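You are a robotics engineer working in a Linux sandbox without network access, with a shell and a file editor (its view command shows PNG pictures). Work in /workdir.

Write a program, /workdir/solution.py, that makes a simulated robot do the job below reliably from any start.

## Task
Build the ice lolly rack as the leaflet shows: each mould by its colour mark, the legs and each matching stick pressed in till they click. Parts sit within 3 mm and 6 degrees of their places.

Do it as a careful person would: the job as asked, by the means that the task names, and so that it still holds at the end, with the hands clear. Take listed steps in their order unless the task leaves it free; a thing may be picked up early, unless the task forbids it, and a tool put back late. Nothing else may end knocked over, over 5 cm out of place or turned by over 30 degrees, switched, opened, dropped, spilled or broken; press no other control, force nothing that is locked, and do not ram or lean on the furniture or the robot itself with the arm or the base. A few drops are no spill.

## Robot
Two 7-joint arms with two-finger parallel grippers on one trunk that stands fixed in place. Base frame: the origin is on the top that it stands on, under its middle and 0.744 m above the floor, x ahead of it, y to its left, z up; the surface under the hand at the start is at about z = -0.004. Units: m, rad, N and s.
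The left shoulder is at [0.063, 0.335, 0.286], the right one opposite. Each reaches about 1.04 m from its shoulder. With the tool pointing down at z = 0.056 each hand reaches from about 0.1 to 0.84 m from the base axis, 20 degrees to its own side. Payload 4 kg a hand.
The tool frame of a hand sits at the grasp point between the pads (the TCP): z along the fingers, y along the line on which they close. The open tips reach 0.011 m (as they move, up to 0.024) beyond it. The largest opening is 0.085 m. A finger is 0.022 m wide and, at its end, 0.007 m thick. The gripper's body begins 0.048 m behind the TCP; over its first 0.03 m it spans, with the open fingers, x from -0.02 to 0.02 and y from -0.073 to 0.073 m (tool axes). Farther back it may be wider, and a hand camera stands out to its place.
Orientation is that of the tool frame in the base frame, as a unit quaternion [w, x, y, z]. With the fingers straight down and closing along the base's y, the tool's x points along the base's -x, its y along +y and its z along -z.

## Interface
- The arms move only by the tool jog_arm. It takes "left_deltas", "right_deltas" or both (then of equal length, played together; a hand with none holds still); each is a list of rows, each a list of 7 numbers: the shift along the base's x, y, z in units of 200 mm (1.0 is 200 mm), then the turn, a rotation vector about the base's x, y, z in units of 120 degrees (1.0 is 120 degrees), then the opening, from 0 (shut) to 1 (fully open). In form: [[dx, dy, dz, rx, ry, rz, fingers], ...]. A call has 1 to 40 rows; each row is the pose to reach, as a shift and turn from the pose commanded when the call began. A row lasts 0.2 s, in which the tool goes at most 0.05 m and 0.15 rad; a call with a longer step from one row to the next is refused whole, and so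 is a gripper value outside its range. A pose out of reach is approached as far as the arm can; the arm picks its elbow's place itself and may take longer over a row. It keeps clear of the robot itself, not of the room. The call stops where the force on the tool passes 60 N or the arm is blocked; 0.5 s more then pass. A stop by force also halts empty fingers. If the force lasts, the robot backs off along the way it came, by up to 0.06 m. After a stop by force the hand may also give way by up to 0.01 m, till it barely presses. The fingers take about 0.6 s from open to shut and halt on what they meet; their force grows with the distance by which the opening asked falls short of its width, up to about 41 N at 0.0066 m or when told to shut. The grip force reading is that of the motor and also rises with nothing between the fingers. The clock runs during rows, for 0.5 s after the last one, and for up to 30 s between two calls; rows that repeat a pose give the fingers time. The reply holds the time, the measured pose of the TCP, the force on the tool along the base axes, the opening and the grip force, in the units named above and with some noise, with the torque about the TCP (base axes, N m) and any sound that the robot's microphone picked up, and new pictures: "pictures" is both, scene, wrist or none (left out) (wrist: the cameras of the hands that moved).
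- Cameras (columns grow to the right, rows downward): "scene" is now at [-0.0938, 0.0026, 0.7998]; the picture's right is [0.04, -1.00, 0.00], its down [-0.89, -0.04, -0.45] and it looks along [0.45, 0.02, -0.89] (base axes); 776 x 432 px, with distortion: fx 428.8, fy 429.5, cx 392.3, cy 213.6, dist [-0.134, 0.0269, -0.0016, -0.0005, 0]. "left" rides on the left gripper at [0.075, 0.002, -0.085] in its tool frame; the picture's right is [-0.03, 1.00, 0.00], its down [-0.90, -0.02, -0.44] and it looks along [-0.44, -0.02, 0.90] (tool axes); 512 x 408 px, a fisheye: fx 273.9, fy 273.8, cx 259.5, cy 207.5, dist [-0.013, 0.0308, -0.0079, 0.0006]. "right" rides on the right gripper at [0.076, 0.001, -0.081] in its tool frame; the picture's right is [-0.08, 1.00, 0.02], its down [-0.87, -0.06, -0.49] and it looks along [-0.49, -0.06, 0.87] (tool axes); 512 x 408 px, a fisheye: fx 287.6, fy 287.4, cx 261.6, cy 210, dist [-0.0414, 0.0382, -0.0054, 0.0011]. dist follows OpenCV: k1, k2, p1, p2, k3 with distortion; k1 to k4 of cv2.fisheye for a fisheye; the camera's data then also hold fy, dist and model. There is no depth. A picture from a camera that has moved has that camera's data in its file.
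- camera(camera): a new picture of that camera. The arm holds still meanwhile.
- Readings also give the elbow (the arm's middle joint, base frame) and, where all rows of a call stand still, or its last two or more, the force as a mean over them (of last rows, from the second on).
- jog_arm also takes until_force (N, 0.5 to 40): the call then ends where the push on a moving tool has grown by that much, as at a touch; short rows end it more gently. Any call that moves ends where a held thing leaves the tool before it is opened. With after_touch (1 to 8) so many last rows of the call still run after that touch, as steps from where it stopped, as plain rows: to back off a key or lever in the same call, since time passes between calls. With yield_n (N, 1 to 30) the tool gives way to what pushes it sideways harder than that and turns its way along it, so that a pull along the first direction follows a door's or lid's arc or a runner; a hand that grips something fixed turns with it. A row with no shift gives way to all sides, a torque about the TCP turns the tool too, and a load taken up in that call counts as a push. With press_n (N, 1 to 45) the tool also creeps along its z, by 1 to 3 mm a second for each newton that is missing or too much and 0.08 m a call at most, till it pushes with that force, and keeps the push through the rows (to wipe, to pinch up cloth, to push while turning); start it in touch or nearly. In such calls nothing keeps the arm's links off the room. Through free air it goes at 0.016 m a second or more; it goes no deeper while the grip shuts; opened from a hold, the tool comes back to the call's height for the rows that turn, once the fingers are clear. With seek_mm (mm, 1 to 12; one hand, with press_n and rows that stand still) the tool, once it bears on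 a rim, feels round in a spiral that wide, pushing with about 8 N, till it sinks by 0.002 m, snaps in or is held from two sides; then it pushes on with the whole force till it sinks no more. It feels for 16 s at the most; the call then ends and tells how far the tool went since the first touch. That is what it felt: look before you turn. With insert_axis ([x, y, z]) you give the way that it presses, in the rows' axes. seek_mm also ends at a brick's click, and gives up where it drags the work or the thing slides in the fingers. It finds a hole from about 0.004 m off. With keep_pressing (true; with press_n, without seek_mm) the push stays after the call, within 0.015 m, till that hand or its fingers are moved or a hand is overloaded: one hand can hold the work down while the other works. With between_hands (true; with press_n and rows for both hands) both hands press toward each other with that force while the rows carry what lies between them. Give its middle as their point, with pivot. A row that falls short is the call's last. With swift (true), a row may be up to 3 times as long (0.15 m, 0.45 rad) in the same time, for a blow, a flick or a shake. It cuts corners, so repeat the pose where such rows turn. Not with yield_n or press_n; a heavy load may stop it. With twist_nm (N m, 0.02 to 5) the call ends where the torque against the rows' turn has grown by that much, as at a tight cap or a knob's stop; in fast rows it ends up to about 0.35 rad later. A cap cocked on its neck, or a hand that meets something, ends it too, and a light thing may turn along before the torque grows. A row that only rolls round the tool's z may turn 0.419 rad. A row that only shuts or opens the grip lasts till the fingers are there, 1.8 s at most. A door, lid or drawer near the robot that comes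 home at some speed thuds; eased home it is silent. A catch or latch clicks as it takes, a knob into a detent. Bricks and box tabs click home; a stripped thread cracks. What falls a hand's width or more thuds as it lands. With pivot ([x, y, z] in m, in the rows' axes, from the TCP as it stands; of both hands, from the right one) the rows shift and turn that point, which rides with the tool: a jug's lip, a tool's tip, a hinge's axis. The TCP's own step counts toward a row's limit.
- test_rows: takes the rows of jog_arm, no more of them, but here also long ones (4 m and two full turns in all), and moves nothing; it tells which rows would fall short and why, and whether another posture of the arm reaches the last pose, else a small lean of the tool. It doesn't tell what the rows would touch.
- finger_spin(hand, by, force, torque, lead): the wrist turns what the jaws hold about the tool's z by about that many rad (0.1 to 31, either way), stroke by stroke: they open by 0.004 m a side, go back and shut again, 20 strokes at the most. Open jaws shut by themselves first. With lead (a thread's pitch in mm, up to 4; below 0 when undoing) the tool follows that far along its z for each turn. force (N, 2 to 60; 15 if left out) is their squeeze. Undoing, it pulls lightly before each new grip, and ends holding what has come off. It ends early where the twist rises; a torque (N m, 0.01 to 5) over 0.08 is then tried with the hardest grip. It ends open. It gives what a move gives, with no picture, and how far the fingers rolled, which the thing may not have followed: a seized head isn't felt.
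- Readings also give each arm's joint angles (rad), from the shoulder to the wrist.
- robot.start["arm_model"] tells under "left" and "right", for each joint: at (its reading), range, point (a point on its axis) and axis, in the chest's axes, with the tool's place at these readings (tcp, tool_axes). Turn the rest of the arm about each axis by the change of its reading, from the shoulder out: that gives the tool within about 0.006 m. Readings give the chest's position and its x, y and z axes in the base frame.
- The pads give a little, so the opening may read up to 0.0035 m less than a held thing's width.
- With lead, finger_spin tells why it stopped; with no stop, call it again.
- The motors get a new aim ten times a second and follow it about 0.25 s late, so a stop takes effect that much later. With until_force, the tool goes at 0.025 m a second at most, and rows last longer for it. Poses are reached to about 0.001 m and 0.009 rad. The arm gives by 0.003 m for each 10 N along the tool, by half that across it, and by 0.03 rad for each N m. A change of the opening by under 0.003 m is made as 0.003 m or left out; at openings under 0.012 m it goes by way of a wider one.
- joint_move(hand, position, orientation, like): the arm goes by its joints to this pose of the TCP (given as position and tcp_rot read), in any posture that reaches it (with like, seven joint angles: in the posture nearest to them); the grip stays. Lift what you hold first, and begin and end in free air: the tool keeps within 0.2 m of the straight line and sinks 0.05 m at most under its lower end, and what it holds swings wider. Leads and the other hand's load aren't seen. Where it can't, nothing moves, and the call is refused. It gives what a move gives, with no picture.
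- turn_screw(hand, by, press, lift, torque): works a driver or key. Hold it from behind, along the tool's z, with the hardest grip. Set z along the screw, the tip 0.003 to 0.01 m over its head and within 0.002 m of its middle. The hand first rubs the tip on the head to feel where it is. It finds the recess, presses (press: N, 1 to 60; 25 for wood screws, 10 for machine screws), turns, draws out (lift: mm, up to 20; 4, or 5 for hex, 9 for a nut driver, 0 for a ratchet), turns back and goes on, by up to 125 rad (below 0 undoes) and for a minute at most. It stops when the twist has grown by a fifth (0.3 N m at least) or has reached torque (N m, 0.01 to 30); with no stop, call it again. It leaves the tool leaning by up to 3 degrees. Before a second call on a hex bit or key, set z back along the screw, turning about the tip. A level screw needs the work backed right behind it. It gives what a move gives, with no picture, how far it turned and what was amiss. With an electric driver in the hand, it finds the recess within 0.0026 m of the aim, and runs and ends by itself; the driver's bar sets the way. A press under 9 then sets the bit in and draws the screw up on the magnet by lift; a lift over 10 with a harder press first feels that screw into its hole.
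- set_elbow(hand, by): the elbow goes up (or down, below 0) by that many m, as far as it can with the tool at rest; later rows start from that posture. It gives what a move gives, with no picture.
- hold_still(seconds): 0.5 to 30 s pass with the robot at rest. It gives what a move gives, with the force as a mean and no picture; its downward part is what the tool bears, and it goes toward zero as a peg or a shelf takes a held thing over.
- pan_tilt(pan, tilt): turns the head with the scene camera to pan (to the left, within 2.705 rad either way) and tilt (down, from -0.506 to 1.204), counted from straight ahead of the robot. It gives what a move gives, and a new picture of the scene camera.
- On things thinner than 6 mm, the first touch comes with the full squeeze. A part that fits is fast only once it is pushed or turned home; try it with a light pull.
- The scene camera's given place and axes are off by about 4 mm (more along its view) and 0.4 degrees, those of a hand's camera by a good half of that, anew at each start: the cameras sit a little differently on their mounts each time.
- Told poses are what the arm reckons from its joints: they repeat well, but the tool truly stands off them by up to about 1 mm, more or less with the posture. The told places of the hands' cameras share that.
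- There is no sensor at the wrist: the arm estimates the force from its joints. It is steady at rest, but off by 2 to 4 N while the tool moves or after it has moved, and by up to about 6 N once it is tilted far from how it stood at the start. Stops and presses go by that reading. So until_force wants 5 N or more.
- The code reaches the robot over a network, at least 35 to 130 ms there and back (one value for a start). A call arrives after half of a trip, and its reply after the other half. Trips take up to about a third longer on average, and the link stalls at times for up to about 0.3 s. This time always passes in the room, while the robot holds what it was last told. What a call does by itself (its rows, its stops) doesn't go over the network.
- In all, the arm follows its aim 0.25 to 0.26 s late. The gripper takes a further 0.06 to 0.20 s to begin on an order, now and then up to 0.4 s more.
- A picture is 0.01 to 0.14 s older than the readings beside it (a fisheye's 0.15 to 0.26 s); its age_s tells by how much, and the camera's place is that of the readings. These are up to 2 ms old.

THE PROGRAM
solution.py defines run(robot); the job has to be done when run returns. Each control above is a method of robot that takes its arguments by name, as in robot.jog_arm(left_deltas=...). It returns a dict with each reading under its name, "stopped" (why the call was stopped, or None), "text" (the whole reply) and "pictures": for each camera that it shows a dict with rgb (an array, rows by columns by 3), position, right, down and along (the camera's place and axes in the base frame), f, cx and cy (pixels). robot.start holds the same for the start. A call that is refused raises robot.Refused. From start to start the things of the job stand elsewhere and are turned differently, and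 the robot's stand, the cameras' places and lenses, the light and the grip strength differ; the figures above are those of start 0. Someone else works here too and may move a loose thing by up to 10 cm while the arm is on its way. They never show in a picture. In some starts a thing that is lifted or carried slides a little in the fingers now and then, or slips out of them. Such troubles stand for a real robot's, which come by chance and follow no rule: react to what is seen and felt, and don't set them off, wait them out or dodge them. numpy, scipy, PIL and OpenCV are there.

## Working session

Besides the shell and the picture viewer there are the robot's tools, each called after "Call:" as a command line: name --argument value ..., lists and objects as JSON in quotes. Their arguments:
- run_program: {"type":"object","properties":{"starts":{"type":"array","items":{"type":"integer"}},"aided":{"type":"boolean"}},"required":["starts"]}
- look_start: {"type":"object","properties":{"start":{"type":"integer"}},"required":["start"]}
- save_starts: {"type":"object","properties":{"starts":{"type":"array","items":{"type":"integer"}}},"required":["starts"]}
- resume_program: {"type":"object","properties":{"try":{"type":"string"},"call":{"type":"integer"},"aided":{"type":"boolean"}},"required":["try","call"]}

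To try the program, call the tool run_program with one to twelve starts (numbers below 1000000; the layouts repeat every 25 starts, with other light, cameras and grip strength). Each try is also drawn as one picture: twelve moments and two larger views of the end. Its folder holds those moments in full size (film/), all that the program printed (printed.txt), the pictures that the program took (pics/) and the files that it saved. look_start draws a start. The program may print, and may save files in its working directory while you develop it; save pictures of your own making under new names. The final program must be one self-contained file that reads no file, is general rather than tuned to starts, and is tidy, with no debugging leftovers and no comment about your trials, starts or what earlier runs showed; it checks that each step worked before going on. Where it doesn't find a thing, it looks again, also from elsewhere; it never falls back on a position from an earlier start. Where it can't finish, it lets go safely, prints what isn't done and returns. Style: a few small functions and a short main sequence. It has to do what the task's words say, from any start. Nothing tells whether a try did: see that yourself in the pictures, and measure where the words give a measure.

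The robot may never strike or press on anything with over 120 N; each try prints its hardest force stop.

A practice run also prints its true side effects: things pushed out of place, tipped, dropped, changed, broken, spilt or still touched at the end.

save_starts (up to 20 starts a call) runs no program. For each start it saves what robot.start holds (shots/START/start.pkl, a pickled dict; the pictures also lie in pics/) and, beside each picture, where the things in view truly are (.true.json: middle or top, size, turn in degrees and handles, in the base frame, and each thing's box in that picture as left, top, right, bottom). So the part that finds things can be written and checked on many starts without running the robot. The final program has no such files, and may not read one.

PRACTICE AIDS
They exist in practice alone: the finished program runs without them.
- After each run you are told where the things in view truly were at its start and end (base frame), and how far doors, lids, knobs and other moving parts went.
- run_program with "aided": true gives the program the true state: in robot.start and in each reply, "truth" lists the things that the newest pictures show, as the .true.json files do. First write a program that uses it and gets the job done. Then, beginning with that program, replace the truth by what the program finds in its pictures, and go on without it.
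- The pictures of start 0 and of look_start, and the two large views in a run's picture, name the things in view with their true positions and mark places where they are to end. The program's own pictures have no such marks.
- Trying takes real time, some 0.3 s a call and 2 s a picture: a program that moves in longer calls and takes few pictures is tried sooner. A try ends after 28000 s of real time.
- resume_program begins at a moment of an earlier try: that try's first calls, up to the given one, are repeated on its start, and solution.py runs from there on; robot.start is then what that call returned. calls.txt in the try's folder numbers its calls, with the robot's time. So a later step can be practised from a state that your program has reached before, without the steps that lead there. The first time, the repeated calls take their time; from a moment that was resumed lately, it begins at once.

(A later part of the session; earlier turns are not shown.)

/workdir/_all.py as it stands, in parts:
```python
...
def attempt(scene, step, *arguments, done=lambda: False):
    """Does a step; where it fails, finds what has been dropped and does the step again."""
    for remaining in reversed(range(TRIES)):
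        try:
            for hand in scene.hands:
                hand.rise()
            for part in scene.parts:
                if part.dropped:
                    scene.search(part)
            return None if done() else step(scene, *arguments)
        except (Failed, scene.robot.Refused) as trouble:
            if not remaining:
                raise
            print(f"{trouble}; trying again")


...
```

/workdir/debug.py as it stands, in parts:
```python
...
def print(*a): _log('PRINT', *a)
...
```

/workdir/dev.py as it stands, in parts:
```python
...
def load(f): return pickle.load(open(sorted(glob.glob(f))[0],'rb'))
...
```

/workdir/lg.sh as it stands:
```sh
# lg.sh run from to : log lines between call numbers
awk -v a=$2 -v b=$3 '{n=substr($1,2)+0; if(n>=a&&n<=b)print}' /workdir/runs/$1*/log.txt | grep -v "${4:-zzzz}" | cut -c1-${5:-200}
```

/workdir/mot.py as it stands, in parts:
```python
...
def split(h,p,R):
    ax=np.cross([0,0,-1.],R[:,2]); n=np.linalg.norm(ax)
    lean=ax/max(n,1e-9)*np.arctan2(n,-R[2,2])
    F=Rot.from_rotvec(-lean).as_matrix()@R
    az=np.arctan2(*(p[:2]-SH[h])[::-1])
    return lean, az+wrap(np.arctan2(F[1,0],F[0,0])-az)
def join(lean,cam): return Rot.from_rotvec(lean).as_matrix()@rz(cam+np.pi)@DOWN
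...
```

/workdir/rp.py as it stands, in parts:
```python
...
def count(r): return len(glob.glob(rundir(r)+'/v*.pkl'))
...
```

Call:
run_program --starts '[801,802,803,805,806,809,810,811,812,816,715,720]' --aided true

```text
start 801: the program ran to its end; ended at 1919 s after 951 calls; force stops 0; side effects: none; picture: runs/034_start801/film.png
truly, at the start (base frame, m): rack plate middle [0.174, -0.115, 0.021], turned -103.0 degrees; red mould middle [0.384, -0.215, 0.05], turned -97.0 degrees; orange mould middle [0.456, -0.103, 0.05], turned -90.0 degrees; yellow mould middle [0.444, -0.347, 0.045], turned -114.0 degrees; green mould middle [0.456, -0.159, 0.05], turned 103.0 degrees; teal mould middle [0.354, -0.345, 0.045], turned -129.0 degrees; blue mould middle [0.383, -0.103, 0.05], turned 89.0 degrees; purple mould middle [0.456, -0.215, 0.05], turned -90.0 degrees; pink mould middle [0.383, -0.159, 0.05], turned 90.0 degrees; rack leg middle [0.256, 0.489, 0.049], turned 88.0 degrees; rack leg middle [0.257, 0.416, 0.049], turned -176.0 degrees; red stick middle [0.432, 0.339, 0.059], turned 92.0 degrees; orange stick middle [0.363, 0.399, 0.059], turned -88.0 degrees; yellow stick middle [0.403, 0.584, 0.016], turned -175.0 degrees; green stick middle [0.366, 0.455, 0.059], turned 106.0 degrees; teal stick middle [0.435, 0.395, 0.059], turned -90.0 degrees
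truly, at the end (base frame, m): rack plate middle [0.354, 0.11, 0.099], turned -57.0 degrees; red mould middle [0.286, 0.154, 0.062], turned -58.0 degrees; orange mould middle [0.313, 0.112, 0.062], turned -58.0 degrees; yellow mould middle [0.337, 0.072, 0.062], turned -57.0 degrees; green mould middle [0.365, 0.031, 0.062], turned 123.0 degrees; teal mould middle [0.343, 0.19, 0.062], turned -58.0 degrees; blue mould middle [0.37, 0.149, 0.062], turned 121.0 degrees; purple mould middle [0.395, 0.108, 0.062], turned -58.0 degrees; pink mould middle [0.422, 0.067, 0.062], turned 123.0 degrees; rack leg middle [0.297, 0.2, 0.05], turned 123.0 degrees; rack leg middle [0.412, 0.02, 0.05], turned 122.0 degrees; red stick middle [0.287, 0.154, 0.099], turned 122.0 degrees; orange stick middle [0.313, 0.112, 0.1], turned -57.0 degrees; yellow stick middle [0.337, 0.071, 0.1], turned 123.0 degrees; green stick middle [0.366, 0.031, 0.099], turned 123.0 degrees; teal stick middle [0.344, 0.19, 0.1], turned -58.0 degrees

start 802: the program ran to its end; ended at 1563 s after 800 calls; force stops 0; side effects: none; picture: runs/034_start802/film.png
truly, at the start (base frame, m): rack plate middle [0.234, -0.516, 0.019], turned -114.0 degrees; red mould middle [0.405, -0.468, 0.043], turned 89.0 degrees; orange mould middle [0.474, -0.408, 0.043], turned 89.0 degrees; yellow mould middle [0.493, -0.589, 0.038], turned 22.0 degrees; green mould middle [0.409, -0.524, 0.043], turned 83.0 degrees; teal mould middle [0.398, -0.357, 0.043], turned 94.0 degrees; blue mould middle [0.567, -0.441, 0.038], turned 73.0 degrees; purple mould middle [0.47, -0.352, 0.043], turned -86.0 degrees; pink mould middle [0.402, -0.412, 0.043], turned -82.0 degrees; rack leg middle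 [0.298, 0.194, 0.043], turned 91.0 degrees; rack leg middle [0.308, 0.125, 0.043], turned -178.0 degrees; red stick middle [0.475, 0.075, 0.052], turned -108.0 degrees; orange stick middle [0.402, 0.13, 0.052], turned -101.0 degrees; yellow stick middle [0.433, 0.327, 0.009], turned -21.0 degrees; green stick middle [0.403, 0.074, 0.052], turned -85.0 degrees; teal stick middle [0.402, 0.185, 0.052], turned -83.0 degrees
truly, at the end (base frame, m): rack plate middle [0.36, -0.137, 0.092], turned -89.0 degrees; red mould middle [0.325, -0.065, 0.055], turned 91.0 degrees; orange mould middle [0.326, -0.113, 0.055], turned 91.0 degrees; yellow mould middle [0.328, -0.162, 0.055], turned 90.0 degrees; green mould middle [0.327, -0.21, 0.055], turned 91.0 degrees; teal mould middle [0.392, -0.064, 0.055], turned 91.0 degrees; blue mould middle [0.392, -0.112, 0.055], turned 91.0 degrees; purple mould middle [0.394, -0.16, 0.055], turned -89.0 degrees; pink mould middle [0.396, -0.208, 0.055], turned -89.0 degrees; rack leg middle [0.357, -0.03, 0.044], turned 91.0 degrees; rack leg middle [0.362, -0.243, 0.044], turned -89.0 degrees; red stick middle [0.326, -0.065, 0.093], turned -88.0 degrees; orange stick middle [0.327, -0.113, 0.093], turned -89.0 degrees; yellow stick middle [0.328, -0.162, 0.093], turned 91.0 degrees; green stick middle [0.328, -0.21, 0.093], turned -89.0 degrees; teal stick middle [0.393, -0.064, 0.093], turned -88.0 degrees

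start 803: the program ran to its end; ended at 1857 s after 891 calls; force stops 0; side effects: none; picture: runs/034_start803/film.png
truly, at the start (base frame, m): rack plate middle [0.188, -0.076, 0.024], turned -74.0 degrees; red mould middle [0.37, -0.145, 0.05], turned -86.0 degrees; orange mould middle [0.376, -0.086, 0.05], turned 94.0 degrees; yellow mould middle [0.448, -0.344, 0.045], turned 22.0 degrees; green mould middle [0.448, -0.153, 0.05], turned 95.0 degrees; teal mould middle [0.354, -0.325, 0.045], turned -95.0 degrees; blue mould middle [0.453, -0.093, 0.05], turned 85.0 degrees; purple mould middle [0.364, -0.205, 0.05], turned -83.0 degrees; pink mould middle [0.442, -0.212, 0.05], turned 75.0 degrees; rack leg middle [0.329, 0.462, 0.05], turned 92.0 degrees; rack leg middle [0.311, 0.397, 0.05], turned -94.0 degrees; red stick middle [0.423, 0.399, 0.06], turned -82.0 degrees; orange stick middle [0.452, 0.297, 0.06], turned -66.0 degrees; yellow stick middle [0.481, 0.597, 0.014], turned 136.0 degrees; green stick middle [0.427, 0.458, 0.06], turned -100.0 degrees; teal stick middle [0.5, 0.394, 0.06], turned -76.0 degrees
truly, at the end (base frame, m): rack plate middle [0.375, 0.134, 0.102], turned -88.0 degrees; red mould middle [0.337, 0.211, 0.063], turned -88.0 degrees; orange mould middle [0.338, 0.159, 0.063], turned 92.0 degrees; yellow mould middle [0.339, 0.107, 0.063], turned 92.0 degrees; green mould middle [0.342, 0.055, 0.063], turned 92.0 degrees; teal mould middle [0.409, 0.212, 0.063], turned -88.0 degrees; blue mould middle [0.411, 0.16, 0.063], turned 92.0 degrees; purple mould middle [0.413, 0.109, 0.063], turned -88.0 degrees; pink mould middle [0.413, 0.057, 0.063], turned 92.0 degrees; rack leg middle [0.37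, 0.249, 0.051], turned 92.0 degrees; rack leg middle [0.379, 0.021, 0.051], turned -88.0 degrees; red stick middle [0.338, 0.211, 0.103], turned -88.0 degrees; orange stick middle [0.339, 0.159, 0.103], turned -88.0 degrees; yellow stick middle [0.34, 0.107, 0.103], turned 93.0 degrees; green stick middle [0.342, 0.055, 0.103], turned -88.0 degrees; teal stick middle [0.41, 0.212, 0.105], turned -87.0 degrees

start 805: the program ran to its end; ended at 2045 s after 1016 calls; force stops 0; side effects: none; picture: runs/034_start805/film.png
truly, at the start (base frame, m): rack plate middle [0.192, -0.5, 0.023], turned -90.0 degrees; red mould middle [0.375, -0.578, 0.05], turned -108.0 degrees; orange mould middle [0.459, -0.586, 0.05], turned -95.0 degrees; yellow mould middle [0.381, -0.514, 0.05], turned -95.0 degrees; green mould middle [0.393, -0.386, 0.05], turned -86.0 degrees; teal mould middle [0.47, -0.458, 0.05], turned 85.0 degrees; blue mould middle [0.464, -0.522, 0.05], turned -106.0 degrees; purple mould middle [0.387, -0.45, 0.05], turned 85.0 degrees; pink mould middle [0.481, -0.211, 0.045], turned -42.0 degrees; rack leg middle [0.305, 0.17, 0.05], turned -159.0 degrees; rack leg middle [0.295, 0.105, 0.05], turned 87.0 degrees; red stick middle [0.419, 0.174, 0.061], turned 78.0 degrees; orange stick middle [0.467, -0.044, 0.01], turned -161.0 degrees; yellow stick middle [0.506, 0.234, 0.061], turned 87.0 degrees; green stick middle [0.415, 0.11, 0.061], turned 67.0 degrees; teal stick middle [0.499, 0.105, 0.061], turned 103.0 degrees
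truly, at the end (base frame, m): rack plate middle [0.347, -0.16, 0.106], turned -93.0 degrees; red mould middle [0.314, -0.075, 0.064], turned -94.0 degrees; orange mould middle [0.31, -0.131, 0.064], turned -94.0 degrees; yellow mould middle [0.307, -0.185, 0.064], turned -93.0 degrees; green mould middle [0.304, -0.242, 0.064], turned -93.0 degrees; teal mould middle [0.391, -0.078, 0.064], turned 87.0 degrees; blue mould middle [0.387, -0.135, 0.064], turned -93.0 degrees; purple mould middle [0.384, -0.19, 0.064], turned 87.0 degrees; pink mould middle [0.38, -0.246, 0.064], turned -93.0 degrees; rack leg middle [0.354, -0.037, 0.051], turned -93.0 degrees; rack leg middle [0.34, -0.282, 0.051], turned 87.0 degrees; red stick middle [0.315, -0.075, 0.108], turned 86.0 degrees; orange stick middle [0.311, -0.131, 0.107], turned 87.0 degrees; yellow stick middle [0.308, -0.185, 0.107], turned 86.0 degrees; green stick middle [0.304, -0.242, 0.108], turned 86.0 degrees; teal stick middle [0.391, -0.078, 0.108], turned 86.0 degrees

start 806: the program ran to its end; ended at 1976 s after 991 calls; force stops 0; side effects: none; picture: runs/034_start806/film.png
truly, at the start (base frame, m): rack plate middle [0.203, -0.152, 0.022], turned 5.0 degrees; red mould middle [0.472, -0.206, 0.051], turned 95.0 degrees; orange mould middle [0.395, -0.276, 0.051], turned 95.0 degrees; yellow mould middle [0.39, -0.213, 0.051], turned 89.0 degrees; green mould middle [0.385, -0.15, 0.051], turned 95.0 degrees; teal mould middle [0.4, -0.34, 0.051], turned -97.0 degrees; blue mould middle [0.477, -0.27, 0.051], turned -77.0 degrees; purple mould middle [0.482, -0.333, 0.051], turned -85.0 degrees; pink mould middle [0.476, -0.059, 0.046], turned 59.0 degrees;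 rack leg middle [0.235, 0.443, 0.051], turned 88.0 degrees; rack leg middle [0.24, 0.367, 0.051], turned -8.0 degrees; red stick middle [0.351, 0.366, 0.062], turned -92.0 degrees; orange stick middle [0.408, 0.201, 0.009], turned -119.0 degrees; yellow stick middle [0.43, 0.732, 0.013], turned 86.0 degrees; green stick middle [0.329, 0.54, 0.063], turned 48.0 degrees; teal stick middle [0.434, 0.364, 0.062], turned -107.0 degrees
truly, at the end (base frame, m): rack plate middle [0.339, 0.067, 0.107], turned -177.0 degrees; red mould middle [0.42, 0.111, 0.065], turned -177.0 degrees; orange mould middle [0.364, 0.107, 0.065], turned -177.0 degrees; yellow mould middle [0.309, 0.105, 0.065], turned -177.0 degrees; green mould middle [0.255, 0.101, 0.065], turned -177.0 degrees; teal mould middle [0.424, 0.034, 0.065], turned 3.0 degrees; blue mould middle [0.369, 0.031, 0.065], turned 3.0 degrees; purple mould middle [0.313, 0.026, 0.065], turned 3.0 degrees; pink mould middle [0.258, 0.025, 0.065], turned -177.0 degrees; rack leg middle [0.459, 0.073, 0.052], turned 3.0 degrees; rack leg middle [0.217, 0.06, 0.052], turned -177.0 degrees; red stick middle [0.42, 0.11, 0.108], turned -178.0 degrees; orange stick middle [0.364, 0.108, 0.108], turned -177.0 degrees; yellow stick middle [0.309, 0.105, 0.108], turned 3.0 degrees; green stick middle [0.255, 0.101, 0.109], turned 2.0 degrees; teal stick middle [0.424, 0.033, 0.109], turned -177.0 degrees

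start 809: the program ran to its end; ended at 2253 s after 1052 calls; force stops 0; side effects: none; picture: runs/034_start809/film.png
truly, at the start (base frame, m): rack plate middle [0.179, -0.053, 0.023], turned 106.0 degrees; red mould middle [0.406, -0.133, 0.054], turned 95.0 degrees; orange mould middle [0.488, -0.127, 0.054], turned 90.0 degrees; yellow mould middle [0.401, -0.071, 0.054], turned -85.0 degrees; green mould middle [0.498, -0.252, 0.054], turned -85.0 degrees; teal mould middle [0.419, -0.343, 0.049], turned -102.0 degrees; blue mould middle [0.411, -0.196, 0.054], turned -85.0 degrees; purple mould middle [0.482, -0.064, 0.054], turned -98.0 degrees; pink mould middle [0.493, -0.189, 0.054], turned 95.0 degrees; rack leg middle [0.216, 0.434, 0.054], turned 92.0 degrees; rack leg middle [0.234, 0.387, 0.054], turned 94.0 degrees; red stick middle [0.355, 0.392, 0.065], turned 90.0 degrees; orange stick middle [0.428, 0.254, 0.018], turned -130.0 degrees; yellow stick middle [0.511, 0.673, 0.016], turned 152.0 degrees; green stick middle [0.35, 0.454, 0.065], turned 95.0 degrees; teal stick middle [0.436, 0.398, 0.065], turned -102.0 degrees
truly, at the end (base frame, m): rack plate middle [0.326, 0.114, 0.109], turned -86.0 degrees; red mould middle [0.282, 0.193, 0.068], turned 94.0 degrees; orange mould middle [0.286, 0.139, 0.068], turned 95.0 degrees; yellow mould middle [0.289, 0.082, 0.068], turned -85.0 degrees; green mould middle [0.294, 0.029, 0.068], turned -86.0 degrees; teal mould middle [0.358, 0.199, 0.068], turned -86.0 degrees; blue mould middle [0.36, 0.144, 0.068], turned -86.0 degrees; purple mould middle [0.366, 0.089, 0.068], turned -86.0 degrees; pink mould middle [0.369, 0.035, 0.068], turned 95.0 degrees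; rack leg middle [0.317, 0.234, 0.055], turned 94.0 degrees; rack leg middle [0.336, -0.005, 0.055], turned 94.0 degrees; red stick middle [0.283, 0.193, 0.11], turned 94.0 degrees; orange stick middle [0.286, 0.139, 0.11], turned 95.0 degrees; yellow stick middle [0.289, 0.082, 0.111], turned 95.0 degrees; green stick middle [0.294, 0.029, 0.11], turned 95.0 degrees; teal stick middle [0.358, 0.199, 0.11], turned -85.0 degrees

start 810: the program ran to its end; ended at 1436 s after 738 calls; force stops 0; side effects: none; picture: runs/034_start810/film.png
truly, at the start (base frame, m): rack plate middle [0.198, -0.52, 0.019], turned 3.0 degrees; red mould middle [0.489, -0.399, 0.047], turned 105.0 degrees; orange mould middle [0.496, -0.516, 0.047], turned -82.0 degrees; yellow mould middle [0.47, -0.641, 0.042], turned -79.0 degrees; green mould middle [0.413, -0.403, 0.047], turned -76.0 degrees; teal mould middle [0.422, -0.579, 0.047], turned 90.0 degrees; blue mould middle [0.492, -0.458, 0.047], turned -89.0 degrees; purple mould middle [0.416, -0.462, 0.047], turned 101.0 degrees; pink mould middle [0.419, -0.521, 0.047], turned 93.0 degrees; rack leg middle [0.275, 0.164, 0.046], turned 12.0 degrees; rack leg middle [0.301, 0.073, 0.046], turned 169.0 degrees; red stick middle [0.478, 0.027, 0.057], turned 93.0 degrees; orange stick middle [0.399, 0.082, 0.057], turned -105.0 degrees; yellow stick middle [0.469, 0.203, 0.057], turned -105.0 degrees; green stick middle [0.472, 0.145, 0.057], turned -106.0 degrees; teal stick middle [0.475, 0.086, 0.057], turned -73.0 degrees
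truly, at the end (base frame, m): rack plate middle [0.364, -0.196, 0.098], turned -87.0 degrees; red mould middle [0.324, -0.121, 0.06], turned 93.0 degrees; orange mould middle [0.328, -0.172, 0.06], turned -87.0 degrees; yellow mould middle [0.329, -0.223, 0.06], turned -87.0 degrees; green mould middle [0.331, -0.274, 0.06], turned -87.0 degrees; teal mould middle [0.395, -0.117, 0.06], turned 93.0 degrees; blue mould middle [0.398, -0.168, 0.06], turned -88.0 degrees; purple mould middle [0.4, -0.219, 0.06], turned 93.0 degrees; pink mould middle [0.402, -0.271, 0.06], turned 92.0 degrees; rack leg middle [0.358, -0.084, 0.048], turned 93.0 degrees; rack leg middle [0.369, -0.308, 0.048], turned -87.0 degrees; red stick middle [0.325, -0.121, 0.099], turned 93.0 degrees; orange stick middle [0.328, -0.172, 0.099], turned -87.0 degrees; yellow stick middle [0.329, -0.223, 0.099], turned -88.0 degrees; green stick middle [0.332, -0.274, 0.1], turned -87.0 degrees; teal stick middle [0.396, -0.117, 0.099], turned -87.0 degrees

start 811: the program ran to its end; ended at 1701 s after 836 calls; force stops 0; side effects: none; picture: runs/034_start811/film.png
truly, at the start (base frame, m): rack plate middle [0.185, -0.173, 0.023], turned -93.0 degrees; red mould middle [0.368, -0.077, 0.047], turned -95.0 degrees; orange mould middle [0.357, -0.191, 0.047], turned 85.0 degrees; yellow mould middle [0.442, -0.084, 0.047], turned -95.0 degrees; green mould middle [0.363, -0.134, 0.047], turned 85.0 degrees; teal mould middle [0.357, -0.344, 0.042], turned -117.0 degrees; blue mould middle [0.432, -0.198, 0.047], turned -105.0 degrees; purple mould middle [0.427, -0.255, 0.047], turned -89.0 degrees; pink mould middle [0.437, -0.141, 0.047], turned -95.0 degrees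; rack leg middle [0.3, 0.479, 0.046], turned 79.0 degrees; rack leg middle [0.289, 0.417, 0.046], turned -35.0 degrees; red stick middle [0.402, 0.449, 0.057], turned 79.0 degrees; orange stick middle [0.434, 0.287, 0.057], turned 92.0 degrees; yellow stick middle [0.474, 0.677, 0.012], turned 174.0 degrees; green stick middle [0.391, 0.392, 0.057], turned -110.0 degrees; teal stick middle [0.465, 0.378, 0.057], turned -111.0 degrees
truly, at the end (base frame, m): rack plate middle [0.329, 0.122, 0.097], turned -93.0 degrees; red mould middle [0.3, 0.199, 0.06], turned -93.0 degrees; orange mould middle [0.297, 0.15, 0.06], turned 87.0 degrees; yellow mould middle [0.293, 0.099, 0.06], turned -93.0 degrees; green mould middle [0.291, 0.05, 0.06], turned 86.0 degrees; teal mould middle [0.367, 0.195, 0.06], turned -93.0 degrees; blue mould middle [0.365, 0.144, 0.06], turned -93.0 degrees; purple mould middle [0.363, 0.095, 0.06], turned -93.0 degrees; pink mould middle [0.36, 0.046, 0.06], turned -93.0 degrees; rack leg middle [0.335, 0.231, 0.048], turned 87.0 degrees; rack leg middle [0.322, 0.013, 0.048], turned -93.0 degrees; red stick middle [0.3, 0.199, 0.098], turned 87.0 degrees; orange stick middle [0.297, 0.149, 0.098], turned 87.0 degrees; yellow stick middle [0.294, 0.098, 0.098], turned -92.0 degrees; green stick middle [0.291, 0.05, 0.098], turned -94.0 degrees; teal stick middle [0.368, 0.194, 0.099], turned -93.0 degrees

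start 812: the program ran to its end; ended at 2018 s after 1006 calls; force stops 0; side effects: none; picture: runs/034_start812/film.png
truly, at the start (base frame, m): rack plate middle [0.146, -0.166, 0.024], turned 13.0 degrees; red mould middle [0.352, -0.225, 0.05], turned 100.0 degrees; orange mould middle [0.43, -0.211, 0.05], turned -89.0 degrees; yellow mould middle [0.363, -0.285, 0.05], turned -70.0 degrees; green mould middle [0.331, -0.106, 0.05], turned 100.0 degrees; teal mould middle [0.341, -0.166, 0.05], turned -80.0 degrees; blue mould middle [0.441, -0.271, 0.05], turned 100.0 degrees; purple mould middle [0.419, -0.152, 0.05], turned 100.0 degrees; pink mould middle [0.455, 0.012, 0.045], turned 81.0 degrees; rack leg middle [0.231, 0.499, 0.05], turned -176.0 degrees; rack leg middle [0.231, 0.414, 0.05], turned 83.0 degrees; red stick middle [0.344, 0.41, 0.06], turned 94.0 degrees; orange stick middle [0.362, 0.301, 0.061], turned -177.0 degrees; yellow stick middle [0.43, 0.56, 0.06], turned -83.0 degrees; green stick middle [0.352, 0.47, 0.06], turned -97.0 degrees; teal stick middle [0.422, 0.401, 0.06], turned 77.0 degrees
truly, at the end (base frame, m): rack plate middle [0.146, -0.166, 0.024], turned 13.0 degrees; red mould middle [0.352, -0.225, 0.05], turned 100.0 degrees; orange mould middle [0.43, -0.211, 0.05], turned -89.0 degrees; yellow mould middle [0.363, -0.285, 0.05], turned -70.0 degrees; green mould middle [0.331, -0.106, 0.05], turned 100.0 degrees; teal mould middle [0.341, -0.166, 0.05], turned -80.0 degrees; blue mould middle [0.441, -0.271, 0.05], turned 100.0 degrees; purple mould middle [0.419, -0.152, 0.05], turned 100.0 degrees; pink mould middle [0.455, 0.012, 0.045], turned 81.0 degrees; rack leg middle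 [0.276, 0.501, 0.018], turned 83.0 degrees; rack leg middle [0.313, 0.004, 0.051], turned 91.0 degrees; red stick middle [0.344, 0.41, 0.06], turned 94.0 degrees; orange stick middle [0.362, 0.301, 0.061], turned -177.0 degrees; yellow stick middle [0.43, 0.56, 0.06], turned -83.0 degrees; green stick middle [0.352, 0.47, 0.06], turned -97.0 degrees; teal stick middle [0.422, 0.401, 0.06], turned 77.0 degrees

start 816: the program ran to its end; ended at 2163 s after 1037 calls; force stops 0; side effects: none; picture: runs/034_start816/film.png
truly, at the start (base frame, m): rack plate middle [0.157, -0.078, 0.015], turned -87.0 degrees; red mould middle [0.435, -0.135, 0.045], turned -85.0 degrees; orange mould middle [0.365, -0.078, 0.045], turned -92.0 degrees; yellow mould middle [0.393, -0.331, 0.04], turned -21.0 degrees; green mould middle [0.437, -0.08, 0.045], turned 83.0 degrees; teal mould middle [0.36, -0.244, 0.045], turned -79.0 degrees; blue mould middle [0.486, -0.208, 0.04], turned -170.0 degrees; purple mould middle [0.363, -0.133, 0.045], turned 81.0 degrees; pink mould middle [0.361, -0.188, 0.045], turned 88.0 degrees; rack leg middle [0.32, 0.488, 0.044], turned -43.0 degrees; rack leg middle [0.29, 0.389, 0.044], turned 132.0 degrees; red stick middle [0.415, 0.466, 0.054], turned -102.0 degrees; orange stick middle [0.483, 0.289, 0.011], turned -141.0 degrees; yellow stick middle [0.49, 0.589, 0.012], turned 168.0 degrees; green stick middle [0.411, 0.41, 0.054], turned 71.0 degrees; teal stick middle [0.483, 0.406, 0.054], turned -92.0 degrees
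truly, at the end (base frame, m): rack plate middle [0.354, 0.127, 0.093], turned -76.0 degrees; red mould middle [0.304, 0.189, 0.057], turned -76.0 degrees; orange mould middle [0.317, 0.143, 0.057], turned -69.0 degrees; yellow mould middle [0.328, 0.095, 0.057], turned -76.0 degrees; green mould middle [0.34, 0.05, 0.057], turned 104.0 degrees; teal mould middle [0.369, 0.205, 0.057], turned -77.0 degrees; blue mould middle [0.382, 0.158, 0.057], turned 109.0 degrees; purple mould middle [0.392, 0.111, 0.057], turned 100.0 degrees; pink mould middle [0.403, 0.064, 0.057], turned 104.0 degrees; rack leg middle [0.329, 0.229, 0.045], turned -76.0 degrees; rack leg middle [0.379, 0.024, 0.045], turned 103.0 degrees; red stick middle [0.305, 0.189, 0.094], turned -75.0 degrees; orange stick middle [0.317, 0.143, 0.094], turned 112.0 degrees; yellow stick middle [0.328, 0.095, 0.094], turned 104.0 degrees; green stick middle [0.34, 0.05, 0.095], turned 104.0 degrees; teal stick middle [0.369, 0.205, 0.094], turned -76.0 degrees

start 715: the program ran to its end; ended at 2082 s after 1015 calls; force stops 0; side effects: none; picture: runs/034_start715/film.png
truly, at the start (base frame, m): rack plate middle [0.227, -0.137, 0.024], turned -155.0 degrees; red mould middle [0.556, -0.222, 0.046], turned 67.0 degrees; orange mould middle [0.421, -0.289, 0.051], turned 94.0 degrees; yellow mould middle [0.552, -0.357, 0.046], turned 168.0 degrees; green mould middle [0.413, -0.176, 0.051], turned -73.0 degrees; teal mould middle [0.494, -0.284, 0.051], turned -87.0 degrees; blue mould middle [0.349, -0.357, 0.051], turned 10.0 degrees; purple mould middle [0.417, -0.232, 0.051], turned 98.0 degrees; pink mould middle [0.487, -0.105, 0.046], turned 156.0 degrees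; rack leg middle [0.255, 0.365, 0.05], turned 179.0 degrees; rack leg middle [0.271, 0.303, 0.05], turned 94.0 degrees; red stick middle [0.444, 0.381, 0.06], turned 94.0 degrees; orange stick middle [0.455, 0.176, 0.017], turned -141.0 degrees; yellow stick middle [0.495, 0.443, 0.017], turned -1.0 degrees; green stick middle [0.375, 0.32, 0.06], turned -105.0 degrees; teal stick middle [0.448, 0.324, 0.06], turned -74.0 degrees
truly, at the end (base frame, m): rack plate middle [0.345, 0.041, 0.1], turned -86.0 degrees; red mould middle [0.307, 0.111, 0.063], turned 94.0 degrees; orange mould middle [0.31, 0.062, 0.063], turned 94.0 degrees; yellow mould middle [0.313, 0.013, 0.063], turned 94.0 degrees; green mould middle [0.317, -0.034, 0.063], turned -86.0 degrees; teal mould middle [0.375, 0.116, 0.063], turned -86.0 degrees; blue mould middle [0.378, 0.067, 0.063], turned 94.0 degrees; purple mould middle [0.381, 0.018, 0.063], turned 94.0 degrees; pink mould middle [0.384, -0.031, 0.063], turned 94.0 degrees; rack leg middle [0.353, -0.066, 0.051], turned 94.0 degrees; rack leg middle [0.338, 0.149, 0.051], turned 94.0 degrees; red stick middle [0.307, 0.111, 0.101], turned 94.0 degrees; orange stick middle [0.311, 0.062, 0.101], turned 93.0 degrees; yellow stick middle [0.313, 0.013, 0.102], turned 93.0 degrees; green stick middle [0.318, -0.034, 0.101], turned -86.0 degrees; teal stick middle [0.375, 0.116, 0.101], turned -86.0 degrees

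start 720: the program ran to its end; ended at 2038 s after 975 calls; force stops 0; side effects: none; picture: runs/034_start720/film.png
truly, at the start (base frame, m): rack plate middle [0.086, -0.549, 0.028], turned 90.0 degrees; red mould middle [0.404, -0.542, 0.047], turned -117.0 degrees; orange mould middle [0.264, -0.54, 0.052], turned -91.0 degrees; yellow mould middle [0.331, -0.723, 0.047], turned 56.0 degrees; green mould middle [0.324, -0.418, 0.047], turned 87.0 degrees; teal mould middle [0.262, -0.655, 0.052], turned 89.0 degrees; blue mould middle [0.337, -0.599, 0.052], turned 94.0 degrees; purple mould middle [0.263, -0.597, 0.052], turned -91.0 degrees; pink mould middle [0.34, -0.484, 0.052], turned 77.0 degrees; rack leg middle [0.19, 0.099, 0.051], turned 86.0 degrees; rack leg middle [0.196, -0.011, 0.051], turned -15.0 degrees; red stick middle [0.299, 0.0, 0.061], turned 97.0 degrees; orange stick middle [0.305, 0.056, 0.061], turned -88.0 degrees; yellow stick middle [0.45, 0.194, 0.017], turned -86.0 degrees; green stick middle [0.367, -0.065, 0.061], turned -96.0 degrees; teal stick middle [0.449, 0.008, 0.013], turned -2.0 degrees
truly, at the end (base frame, m): rack plate middle [0.239, -0.254, 0.102], turned -96.0 degrees; red mould middle [0.213, -0.175, 0.064], turned -95.0 degrees; orange mould middle [0.207, -0.225, 0.064], turned -96.0 degrees; yellow mould middle [0.203, -0.275, 0.064], turned 84.0 degrees; green mould middle [0.196, -0.326, 0.064], turned 84.0 degrees; teal mould middle [0.28, -0.182, 0.064], turned 84.0 degrees; blue mould middle [0.275, -0.231, 0.064], turned 84.0 degrees; purple mould middle [0.27, -0.281, 0.064], turned -96.0 degrees; pink mould middle [0.266, -0.331, 0.064], turned 84.0 degrees; rack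 leg middle [0.249, -0.144, 0.052], turned 84.0 degrees; rack leg middle [0.228, -0.362, 0.052], turned -96.0 degrees; red stick middle [0.213, -0.175, 0.103], turned 85.0 degrees; orange stick middle [0.207, -0.225, 0.103], turned -96.0 degrees; yellow stick middle [0.203, -0.275, 0.103], turned 85.0 degrees; green stick middle [0.197, -0.326, 0.104], turned -97.0 degrees; teal stick middle [0.28, -0.182, 0.103], turned 85.0 degrees
```

```bash
cd /workdir; for d in runs/034_start*; do echo $d $(grep -c snap $d/log.txt) $(grep PRINT $d/log.txt | cut -c1-70 | sed 's/PRINT//; s/; trying again//' | tr '\n' '|' | cut -c1-400) $(tail -1 $d/log.txt); done; python ev.py 034_start812 | cut -c1-1200; python ev.py 034_start816 | cut -c1-1200; grep "orange\|blue" runs/034_start816/log.txt | grep -v "recognise" | cut -c1-200
```

```text
runs/034_start715 10 [423 848] the purple mould slipped out of the fingers; trying ag| [1011 2082] END
runs/034_start720 10 [950 1986] the green stick did not go home| [972 2038] END
runs/034_start801 10 [240 507] the plate does not go in| [947 1919] END
runs/034_start802 10 [798 1563] END
runs/034_start803 10 [888 1857] END
runs/034_start805 10 [758 1528] something is in the way to the pink stick; trying aga| [1012 2045] END
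runs/034_start806 10 [383 779] the purple mould slipped out of the fingers; trying ag|[418 841] the purple mould slipped out of the fingers; trying ag| [988 1976] END
runs/034_start809 10 [138 314] the leg slipped out of the fingers|[538 1147] the orange mould slipped out of the fingers; trying a| [1048 2253] END
runs/034_start810 10 [737 1436] END
runs/034_start811 10 [143 310] the leg slipped out of the fingers|[540 1094] the teal stick did not go home| [834 1701] END
runs/034_start812 1 [220 468] the leg slipped out of the fingers|[320 669] there is no room to take the leg|[404 840] there is no room to take the leg|[491 1017] there is no room to take the leg|[578 1191] there is no room to take the leg|[664 1358] there is no room to take the leg|[749 1525] there is no room to take the leg|[834 1684] there is no room to take the leg|[919 1848] there is no room to take the [1006 2018] END
runs/034_start816 10 [1032 2163] END
034_start812 136:l6s=6 SNAP 174:l14c=14 LAY 219:l6s=6 220:slip REF 320:noroom REF 404:noroom REF 491:noroom REF 578:noroom REF 664:noroom REF 749:noroom REF 834:noroom REF 919:noroom REF 1005:STOPPED
034_start816 135:l5s=6 SNAP 171:l53c=52 LAY 214:l5s=6 .. 524:l9s=10 SNAP 552:l20c=22 LAY 595:l13p=13 HO 616:r9s=10 SNAP 657:l13p=13 HO 679:r9s=10 SNAP 720:l13p=13 HO 742:r9s=10 SNAP 779:l9s=10 SNAP 808:l7c=4 LAY 851:l13p=13 HO 873:r9s=10 SNAP 915:l13c=13 LAY 954:l13p=13 HO 977:r9s=10 SNAP 1017:l9s=10 SNAP
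[119 266]   grip orange mould right (364.5,-77.1,102.4 yaw -0.6 tilt 180.0) w 24.1 cost 0.18 crowd 0.02 out [0. 0.] 0 seat at [ -0.  -0. -13.] 0.1s
[119 266]   grip orange mould right (364.5,-77.1,102.4 yaw -0.6 tilt 180.0) w 24.1 cost 0.18 crowd 0.02 out [0. 0.] 0 seat at [ -0.  -0. -13.] 0.0s
[158 342]   grip orange mould right (364.5,-77.1,102.4 yaw -0.6 tilt 180.0) w 24.1 cost 0.18 crowd 0.02 out [0. 0.] 0 seat at [ -0.  -0. -13.] 0.0s
[158 342]   grip orange mould right (364.5,-77.1,102.4 yaw -0.6 tilt 180.0) w 24.1 cost 0.18 crowd 0.02 out [0. 0.] 0 seat at [ -0.  -0. -13.] 0.0s
[198 428]   grip orange stick left (466.9,277.3,38.9 yaw -50.7 tilt 159.3) w 7.4 cost 3.59 crowd 0.46 out [  0. -10.] 0 carry at [ 0.  8. -1.] 2.4s
[198 428]   grip orange stick left (466.9,277.3,38.9 yaw -50.7 tilt 159.3) w 7.4 cost 3.59 crowd 0.46 out [  0. -10.] 0 carry at [ 0.  8. -1.] 2.2s
[237 509]   grip orange mould right (364.5,-77.1,102.4 yaw -0.6 tilt 180.0) w 24.1 cost 0.18 crowd 0.02 out [0. 0.] 0 seat at [ -0.  -0. -13.] 0.0s
[237 509]   grip orange mould right (364.5,-77.1,102.4 yaw -0.6 tilt 180.0) w 24.1 cost 0.18 crowd 0.02 out [0. 0.] 0 seat at [ -0.  -0. -13.] 0.0s
[237 509]   grip orange stick left (466.9,277.3,38.9 yaw -50.7 tilt 159.3) w 7.4 cost 3.59 crowd 0.46 out [  0. -10.] 0 carry at [ 0.  8. -1.] 2.5s
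[237 509]   grip orange stick left (470.3,260.9,12.7 yaw -65.7 tilt 180.0) w 49.0 cost 3.96 crowd 0.02 out [ 5. -9.] 0 carry at [ 14. -13.  24.] 3.6s
[313 675] BUILD_IN blue mould
[313 675]   grip blue mould right (485.9,-207.0,98.1 yaw 102.8 tilt 179.9) w 24.1 cost 0.24 crowd 0.02 out [0. 0.] 0 seat at [  0.  -0. -13.] 0.2s
[323 691]   fit inspect blue mould sup 0.83 seen 48 moved [ 2.7 -0.6 -1.8] [ 0.   0.  -7.6] err [-0.3  0.4 -1.3] dyaw 0.3 truetilt 0 age 0
[323 691]   grip blue mould right (488.6,-207.6,96.2 yaw 95.3 tilt 179.9) w 24.1 cost 0.23 crowd 0.02 out [0. 0.] 0 seat at [  0.  -0. -13.] 0.1s
[328 704]   grasped blue mould 0.0225 expected 0.0241
[334 714]   fit line_up blue mould sup 0.65 seen 30 moved [-0.5  0.1  2.9] [ 0. -0. -0.] err [-0.3  0.9 -0.7] dyaw 0.0 truetilt 0 age 0
[342 730]   fit sits_well blue mould sup 0.83 seen 48 moved [ 1.5  0.3 -0. ] [ 0.  -0.  -0.1] err [0.6 1.6 1.2] dyaw -0.3 truetilt 0 age 0
[425 889] BUILD_IN orange mould
[425 889]   grip orange mould right (364.5,-77.1,102.4 yaw -0.6 tilt 180.0) w 24.1 cost 0.17 crowd 0.02 out [0. 0.] 0 seat at [ -0.  -0. -13.] 0.1s
[434 904]   fit inspect orange mould sup 0.83 seen 48 moved [ 3.  -0.1 -1.1] [-0.  -0.  -1.3] err [ 0.5  0.9 -1.3] dyaw 0.1 truetilt 0 age 0
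[434 904]   grip orange mould right (367.5,-77.2,101.3 yaw -1.9 tilt 180.0) w 24.1 cost 0.17 crowd 0.02 out [0. 0.] 0 seat at [ -0.   0. -13.] 0.0s
[439 917]   grasped orange mould 0.0225 expected 0.0241
[444 925]   fit line_up orange mould sup 0.65 seen 24 moved [-0.4 -0.   3.4] [ 0. -0. -0.] err [-0.7  0.5 -0.5] dyaw 0.0 truetilt 0 age 0
[452 941]   fit sits_well orange mould sup 0.83 seen 48 moved [ 0.8  0.2 -0. ] [ 0.  -0.   0.2] err [0.2 1.4 1.1] dyaw 0.0 truetilt 0 age 0
[539 1106] BUILD_IN blue stick
[539 1106]   grip blue stick left (429.2,617.5,18.2 yaw 49.0 tilt 180.0) w 20.4 cost 3.12 crowd 0.24 out [-5.  9.] -0 carry at [ 0. -5. 32.] 1.6s
[547 1121]   fit inspect blue stick sup 0.62 seen 136 moved [ 1.2  0.4 -0.2] [-0.9  0.5  0.5] err [-0.6  0.   0.2] dyaw 1.1 truetilt 106 age 5
[547 1121]   grip blue stick left (430.2,618.1,17.4 yaw 49.4 tilt 180.0) w 20.4 cost 3.17 crowd 0.31 out [-5.  9.] -0 carry at [ 0. -5. 32.] 1.3s
[552 1139]   grasped blue stick 0.022 expected 0.0204
[579 1190]   grip blue stick left (593.4,632.7,33.1 yaw 30.8 tilt 180.0) w 13.0 cost 0.09 crowd 0.00 out [0. 0.] 0 pass at [ -0.  -9. -35.] 0.2s
[590 1210]   fit inspect blue stick sup 0.74 seen 132 moved [ 0.2  0.5 -0.6] [-0.5 -0.5  0.3] err [210.5  57.9  -1.3] dyaw -18.2 truetilt 106 age 10
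[590 1210]   grip blue stick left (593.6,633.2,32.5 yaw 30.9 tilt 180.0) w 13.0 cost 0.09 crowd 0.00 out [0. 0.] 0 pass at [ -0.  -9. -35.] 0.2s
[595 1226]   grasped blue stick 0.0127 expected 0.013
[608 1255]   grip blue stick right (432.3,-195.4,423.5 yaw 35.8 tilt 165.5) w 9.6 cost 0.10 crowd 0.00 out [0. 0.] 0 seat at [-0. -0. 11.] 0.0s
[611 1259]   fit take_over blue stick sup 0.67 seen 63 moved [-0.1  2.6  0.1] [-0.2  0.2 -0. ] err [  35.2 -775.3  369.5] dyaw -13.2 truetilt 106 age 11
[611 1259]   grip blue stick right (432.3,-192.7,423.6 yaw 35.8 tilt 165.7) w 9.6 cost 0.10 crowd 0.00 out [0. 0.] 0 seat at [ 0. -0. 11.] 0.0s
[616 1270]   grasped blue stick 0.0095 expected 0.0096
[629 1299]   fit line_up blue stick sup 0.63 seen 31 moved [-0.3  0.1  2.2] [ 0.  -0.2 -0. ] err [ -58.2 -412.7  176. ] dyaw -35.1 truetilt 106 age 12
[629 1299]   fit line_up blue mould sup 0.83 seen 48 moved [-0.4 -0.   0. ] [ 0.  -0.  -0.1] err [-0.2  1.8  1.2] dyaw -0.2 truetilt 0 age 0
[794 1645] BUILD_IN orange stick
[794 1645]   grip orange stick left (476.4,266.2,38.0 yaw -41.2 tilt 147.8) w 7.4 cost 3.95 crowd 0.40 out [ 5. -9.] 0 carry at [ 5.  9. -1.] 5.4s
[802 1663]   fit inspect orange stick sup 0.65 seen 124 moved [-0.2 -0.   0.8] [ 0.7  2.5 -0.2] err [-1.1  0.5  1.6] dyaw -0.7 truetilt 106 age 0
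[802 1663]   grip orange stick left (476.5,266.6,39.1 yaw -42.9 tilt 148.7) w 7.4 cost 3.86 crowd 0.31 out [  0. -10.] 0 carry at [ 4.  9. -1.] 4.1s
[808 1686]   grasped orange stick 0.0035 expected 0.0074
[836 1740]   grip orange stick left (229.4,685.7,33.9 yaw -25.2 tilt 180.0) w 13.1 cost 0.27 crowd 0.01 out [0. 0.] 0 pass at [ -1.  -9. -35.] 0.2s
[846 1757]   fit inspect orange stick sup 0.83 seen 132 moved [ 0.4  0.3 -0.3] [ 0.5  2.6 -0.3] err [0.1 0.7 0.6] dyaw -1.8 truetilt 106 age 0
[846 1757]   grip orange stick left (225.4,688.5,37.3 yaw -25.7 tilt 180.0) w 13.1 cost 0.36 crowd 0.01 out [0. 0.] 0 pass at [ -1.  -9. -40.] 0.2s
[851 1772]   grasped orange stick 0.0127 expected 0.0131
[865 1806]   grip orange stick right (433.0,-194.6,423.4 yaw 35.9 tilt 165.6) w 9.6 cost 0.11 crowd 0.00 out [0. 0.] 0 seat at [ 0. -0. 11.] 0.0s
[868 1810]   fit take_over orange stick sup 0.57 seen 64 moved [0.4 1.7 0.1] [-0.3 -0.2 -4.2] err [ 0.5  2.3 -0.7] dyaw -3.2 truetilt 15 age 0
[868 1810]   grip orange stick right (433.0,-192.2,423.5 yaw 31.8 tilt 165.7) w 9.6 cost 0.10 crowd 0.00 out [0. 0.] 0 seat at [ 0. -0. 11.] 0.0s
[873 1821]   grasped orange stick 0.01 expected 0.0096
[887 1852]   fit line_up orange stick sup 0.62 seen 32 moved [-0.2  0.3  2.4] [ 0.1 -0.5 -0. ] err [0.8 1.5 1. ] dyaw -2.2 truetilt 0 age 0
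[887 1852]   fit line_up orange mould sup 0.83 seen 48 moved [-0.4  0.1  0. ] [-0.  0.  0.] err [0.2 1.6 1.1] dyaw 0.1 truetilt 0 age 0
```

```bash
cd /workdir && sh lg.sh 034_start816 887 896 "recognise" 220;  sh lg.sh 034_start816 629 638 "recognise" 220; cat > yw.py <<'E'
# yw.py RUN: true yaw/offset of moulds against the plate at the last views; sticks' seek flags
import glob,pickle,sys,re,numpy as np
for d in sorted(glob.glob(f'runs/{sys.argv[1]}*')):
    vs=sorted(glob.glob(d+'/v*.pkl')); T={}
    for f in vs[-4:]:
        for t in pickle.load(open(f,'rb'))['truth'] or []: T[t['name']]=t
    if 'rack plate' not in T: continue
    log=open(d+'/log.txt').read(); out=[]
    for c in 'teal blue purple pink red orange yellow'.split():
        m=T.get(c+' mould'); sec=''.join(s for s in log.split('BUILD_IN ') if s.startswith(c+' stick'))
        if m and sec: out.append(f"{c[:3]} {(m['turn']-T['rack plate']['turn']+90)%180-90:+.1f}{'S'*sec.count('seek_mm')}")
    print(d[5:],' '.join(out))
E
python -c "
import pickle; print(pickle.load(open('runs/034_start816/v100.pkl','rb'))['truth'][:2])"; for r in 027 028 032 034; do python yw.py $r; done
```

```text
[887 1852]   view 99 right (283.2,160.0,229.3 yaw 13.8 tilt 179.7)
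[887 1852]   fit line_up orange stick sup 0.62 seen 32 moved [-0.2  0.3  2.4] [ 0.1 -0.5 -0. ] err [0.8 1.5 1. ] dyaw -2.2 truetilt 0 age 0
[887 1852]   fit line_up orange mould sup 0.83 seen 48 moved [-0.4  0.1  0. ] [-0.  0.  0.] err [0.2 1.6 1.1] dyaw 0.1 truetilt 0 age 0
[889 1855]    right {'until_force': 8} pos [0.3182, 0.1459, 0.1786] F [-0.1, -0.1, 2.1] open 0.0095 heard None None
[890 1858]    right {'until_force': 6} pos [0.3185, 0.1464, 0.1715] F [-0.5, 0.2, 0.7] open 0.0095 heard None TOUCH
[891 1859]    right {'until_force': 6} pos [0.318, 0.146, 0.1715] F [-0.8, -0.2, 2.5] open 0.0095 heard None TOUCH
[891 1859]   feel left 46.6
[892 1862]    right {'press_n': 18} pos [0.3184, 0.1463, 0.1607] F [-0.5, -0.5, 13.0] open 0.0095 heard None None
[893 1864]    right {'press_n': 30} pos [0.3178, 0.1471, 0.1376] F [-5.0, -6.7, 30.3] open 0.0095 heard snap None
[894 1867]    right {'press_n': 1} pos [0.3175, 0.1457, 0.1407] F [0.3, 0.7, 1.7] open 0.0095 heard None None
[629 1299]   view 79 right (348.4,176.0,229.7 yaw 13.9 tilt 179.7)
[629 1299]   fit line_up blue stick sup 0.63 seen 31 moved [-0.3  0.1  2.2] [ 0.  -0.2 -0. ] err [ -58.2 -412.7  176. ] dyaw -35.1 truetilt 106 age 12
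[629 1299]   fit line_up blue mould sup 0.83 seen 48 moved [-0.4 -0.   0. ] [ 0.  -0.  -0.1] err [-0.2  1.8  1.2] dyaw -0.2 truetilt 0 age 0
[631 1303]    right {'until_force': 8} pos [0.3822, 0.1625, 0.1791] F [-0.5, 2.0, 1.7] open 0.0095 heard None None
[632 1305]    right {'until_force': 6} pos [0.3826, 0.1624, 0.1735] F [-0.6, 0.0, 1.2] open 0.0095 heard None TOUCH
[633 1307]    right {'until_force': 6} pos [0.3827, 0.1626, 0.1735] F [-0.1, -0.1, 1.3] open 0.0095 heard None TOUCH
[633 1307]   feel left 48.0
[634 1309]    right {'press_n': 18} pos [0.3836, 0.1631, 0.1658] F [-0.8, -2.6, 18.8] open 0.0095 heard None None
[635 1312]    right {'press_n': 30} pos [0.3828, 0.1632, 0.1386] F [-5.6, -5.7, 27.6] open 0.0095 heard snap None
[636 1314]    right {'press_n': 1} pos [0.3828, 0.162, 0.1418] F [-0.7, 1.3, 1.5] open 0.0095 heard None None
[{'name': 'rack plate', 'centre': [0.354, 0.13, 0.093], 'size': [0.234, 0.137, 0.024], 'yaw': -76.0, 'tilt': 0, 'foot_top_z': [0.081, 0.105]}, {'name': 'red mould', 'centre': [0.305, 0.193, 0.057], 'size': [0.029, 0.05, 0.093], 'yaw': -76.0, 'tilt': 0, 'foot_top_z': [0.01, 0.103]}]Traceback (most recent call last):
  File "/workdir/yw.py", line 11, in <module>
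    if m and sec: out.append(f"{c[:3]} {(m['turn']-T['rack plate']['turn']+90)%180-90:+.1f}{'S'*sec.count('seek_mm')}")
                                         ~^^^^^^^^
KeyError: 'turn'
Traceback (most recent call last):
  File "/workdir/yw.py", line 11, in <module>
    if m and sec: out.append(f"{c[:3]} {(m['turn']-T['rack plate']['turn']+90)%180-90:+.1f}{'S'*sec.count('seek_mm')}")
                                         ~^^^^^^^^
KeyError: 'turn'
Traceback (most recent call last):
  File "/workdir/yw.py", line 11, in <module>
    if m and sec: out.append(f"{c[:3]} {(m['turn']-T['rack plate']['turn']+90)%180-90:+.1f}{'S'*sec.count('seek_mm')}")
                                         ~^^^^^^^^
KeyError: 'turn'
Traceback (most recent call last):
  File "/workdir/yw.py", line 11, in <module>
    if m and sec: out.append(f"{c[:3]} {(m['turn']-T['rack plate']['turn']+90)%180-90:+.1f}{'S'*sec.count('seek_mm')}")
                                         ~^^^^^^^^
KeyError: 'turn'
```

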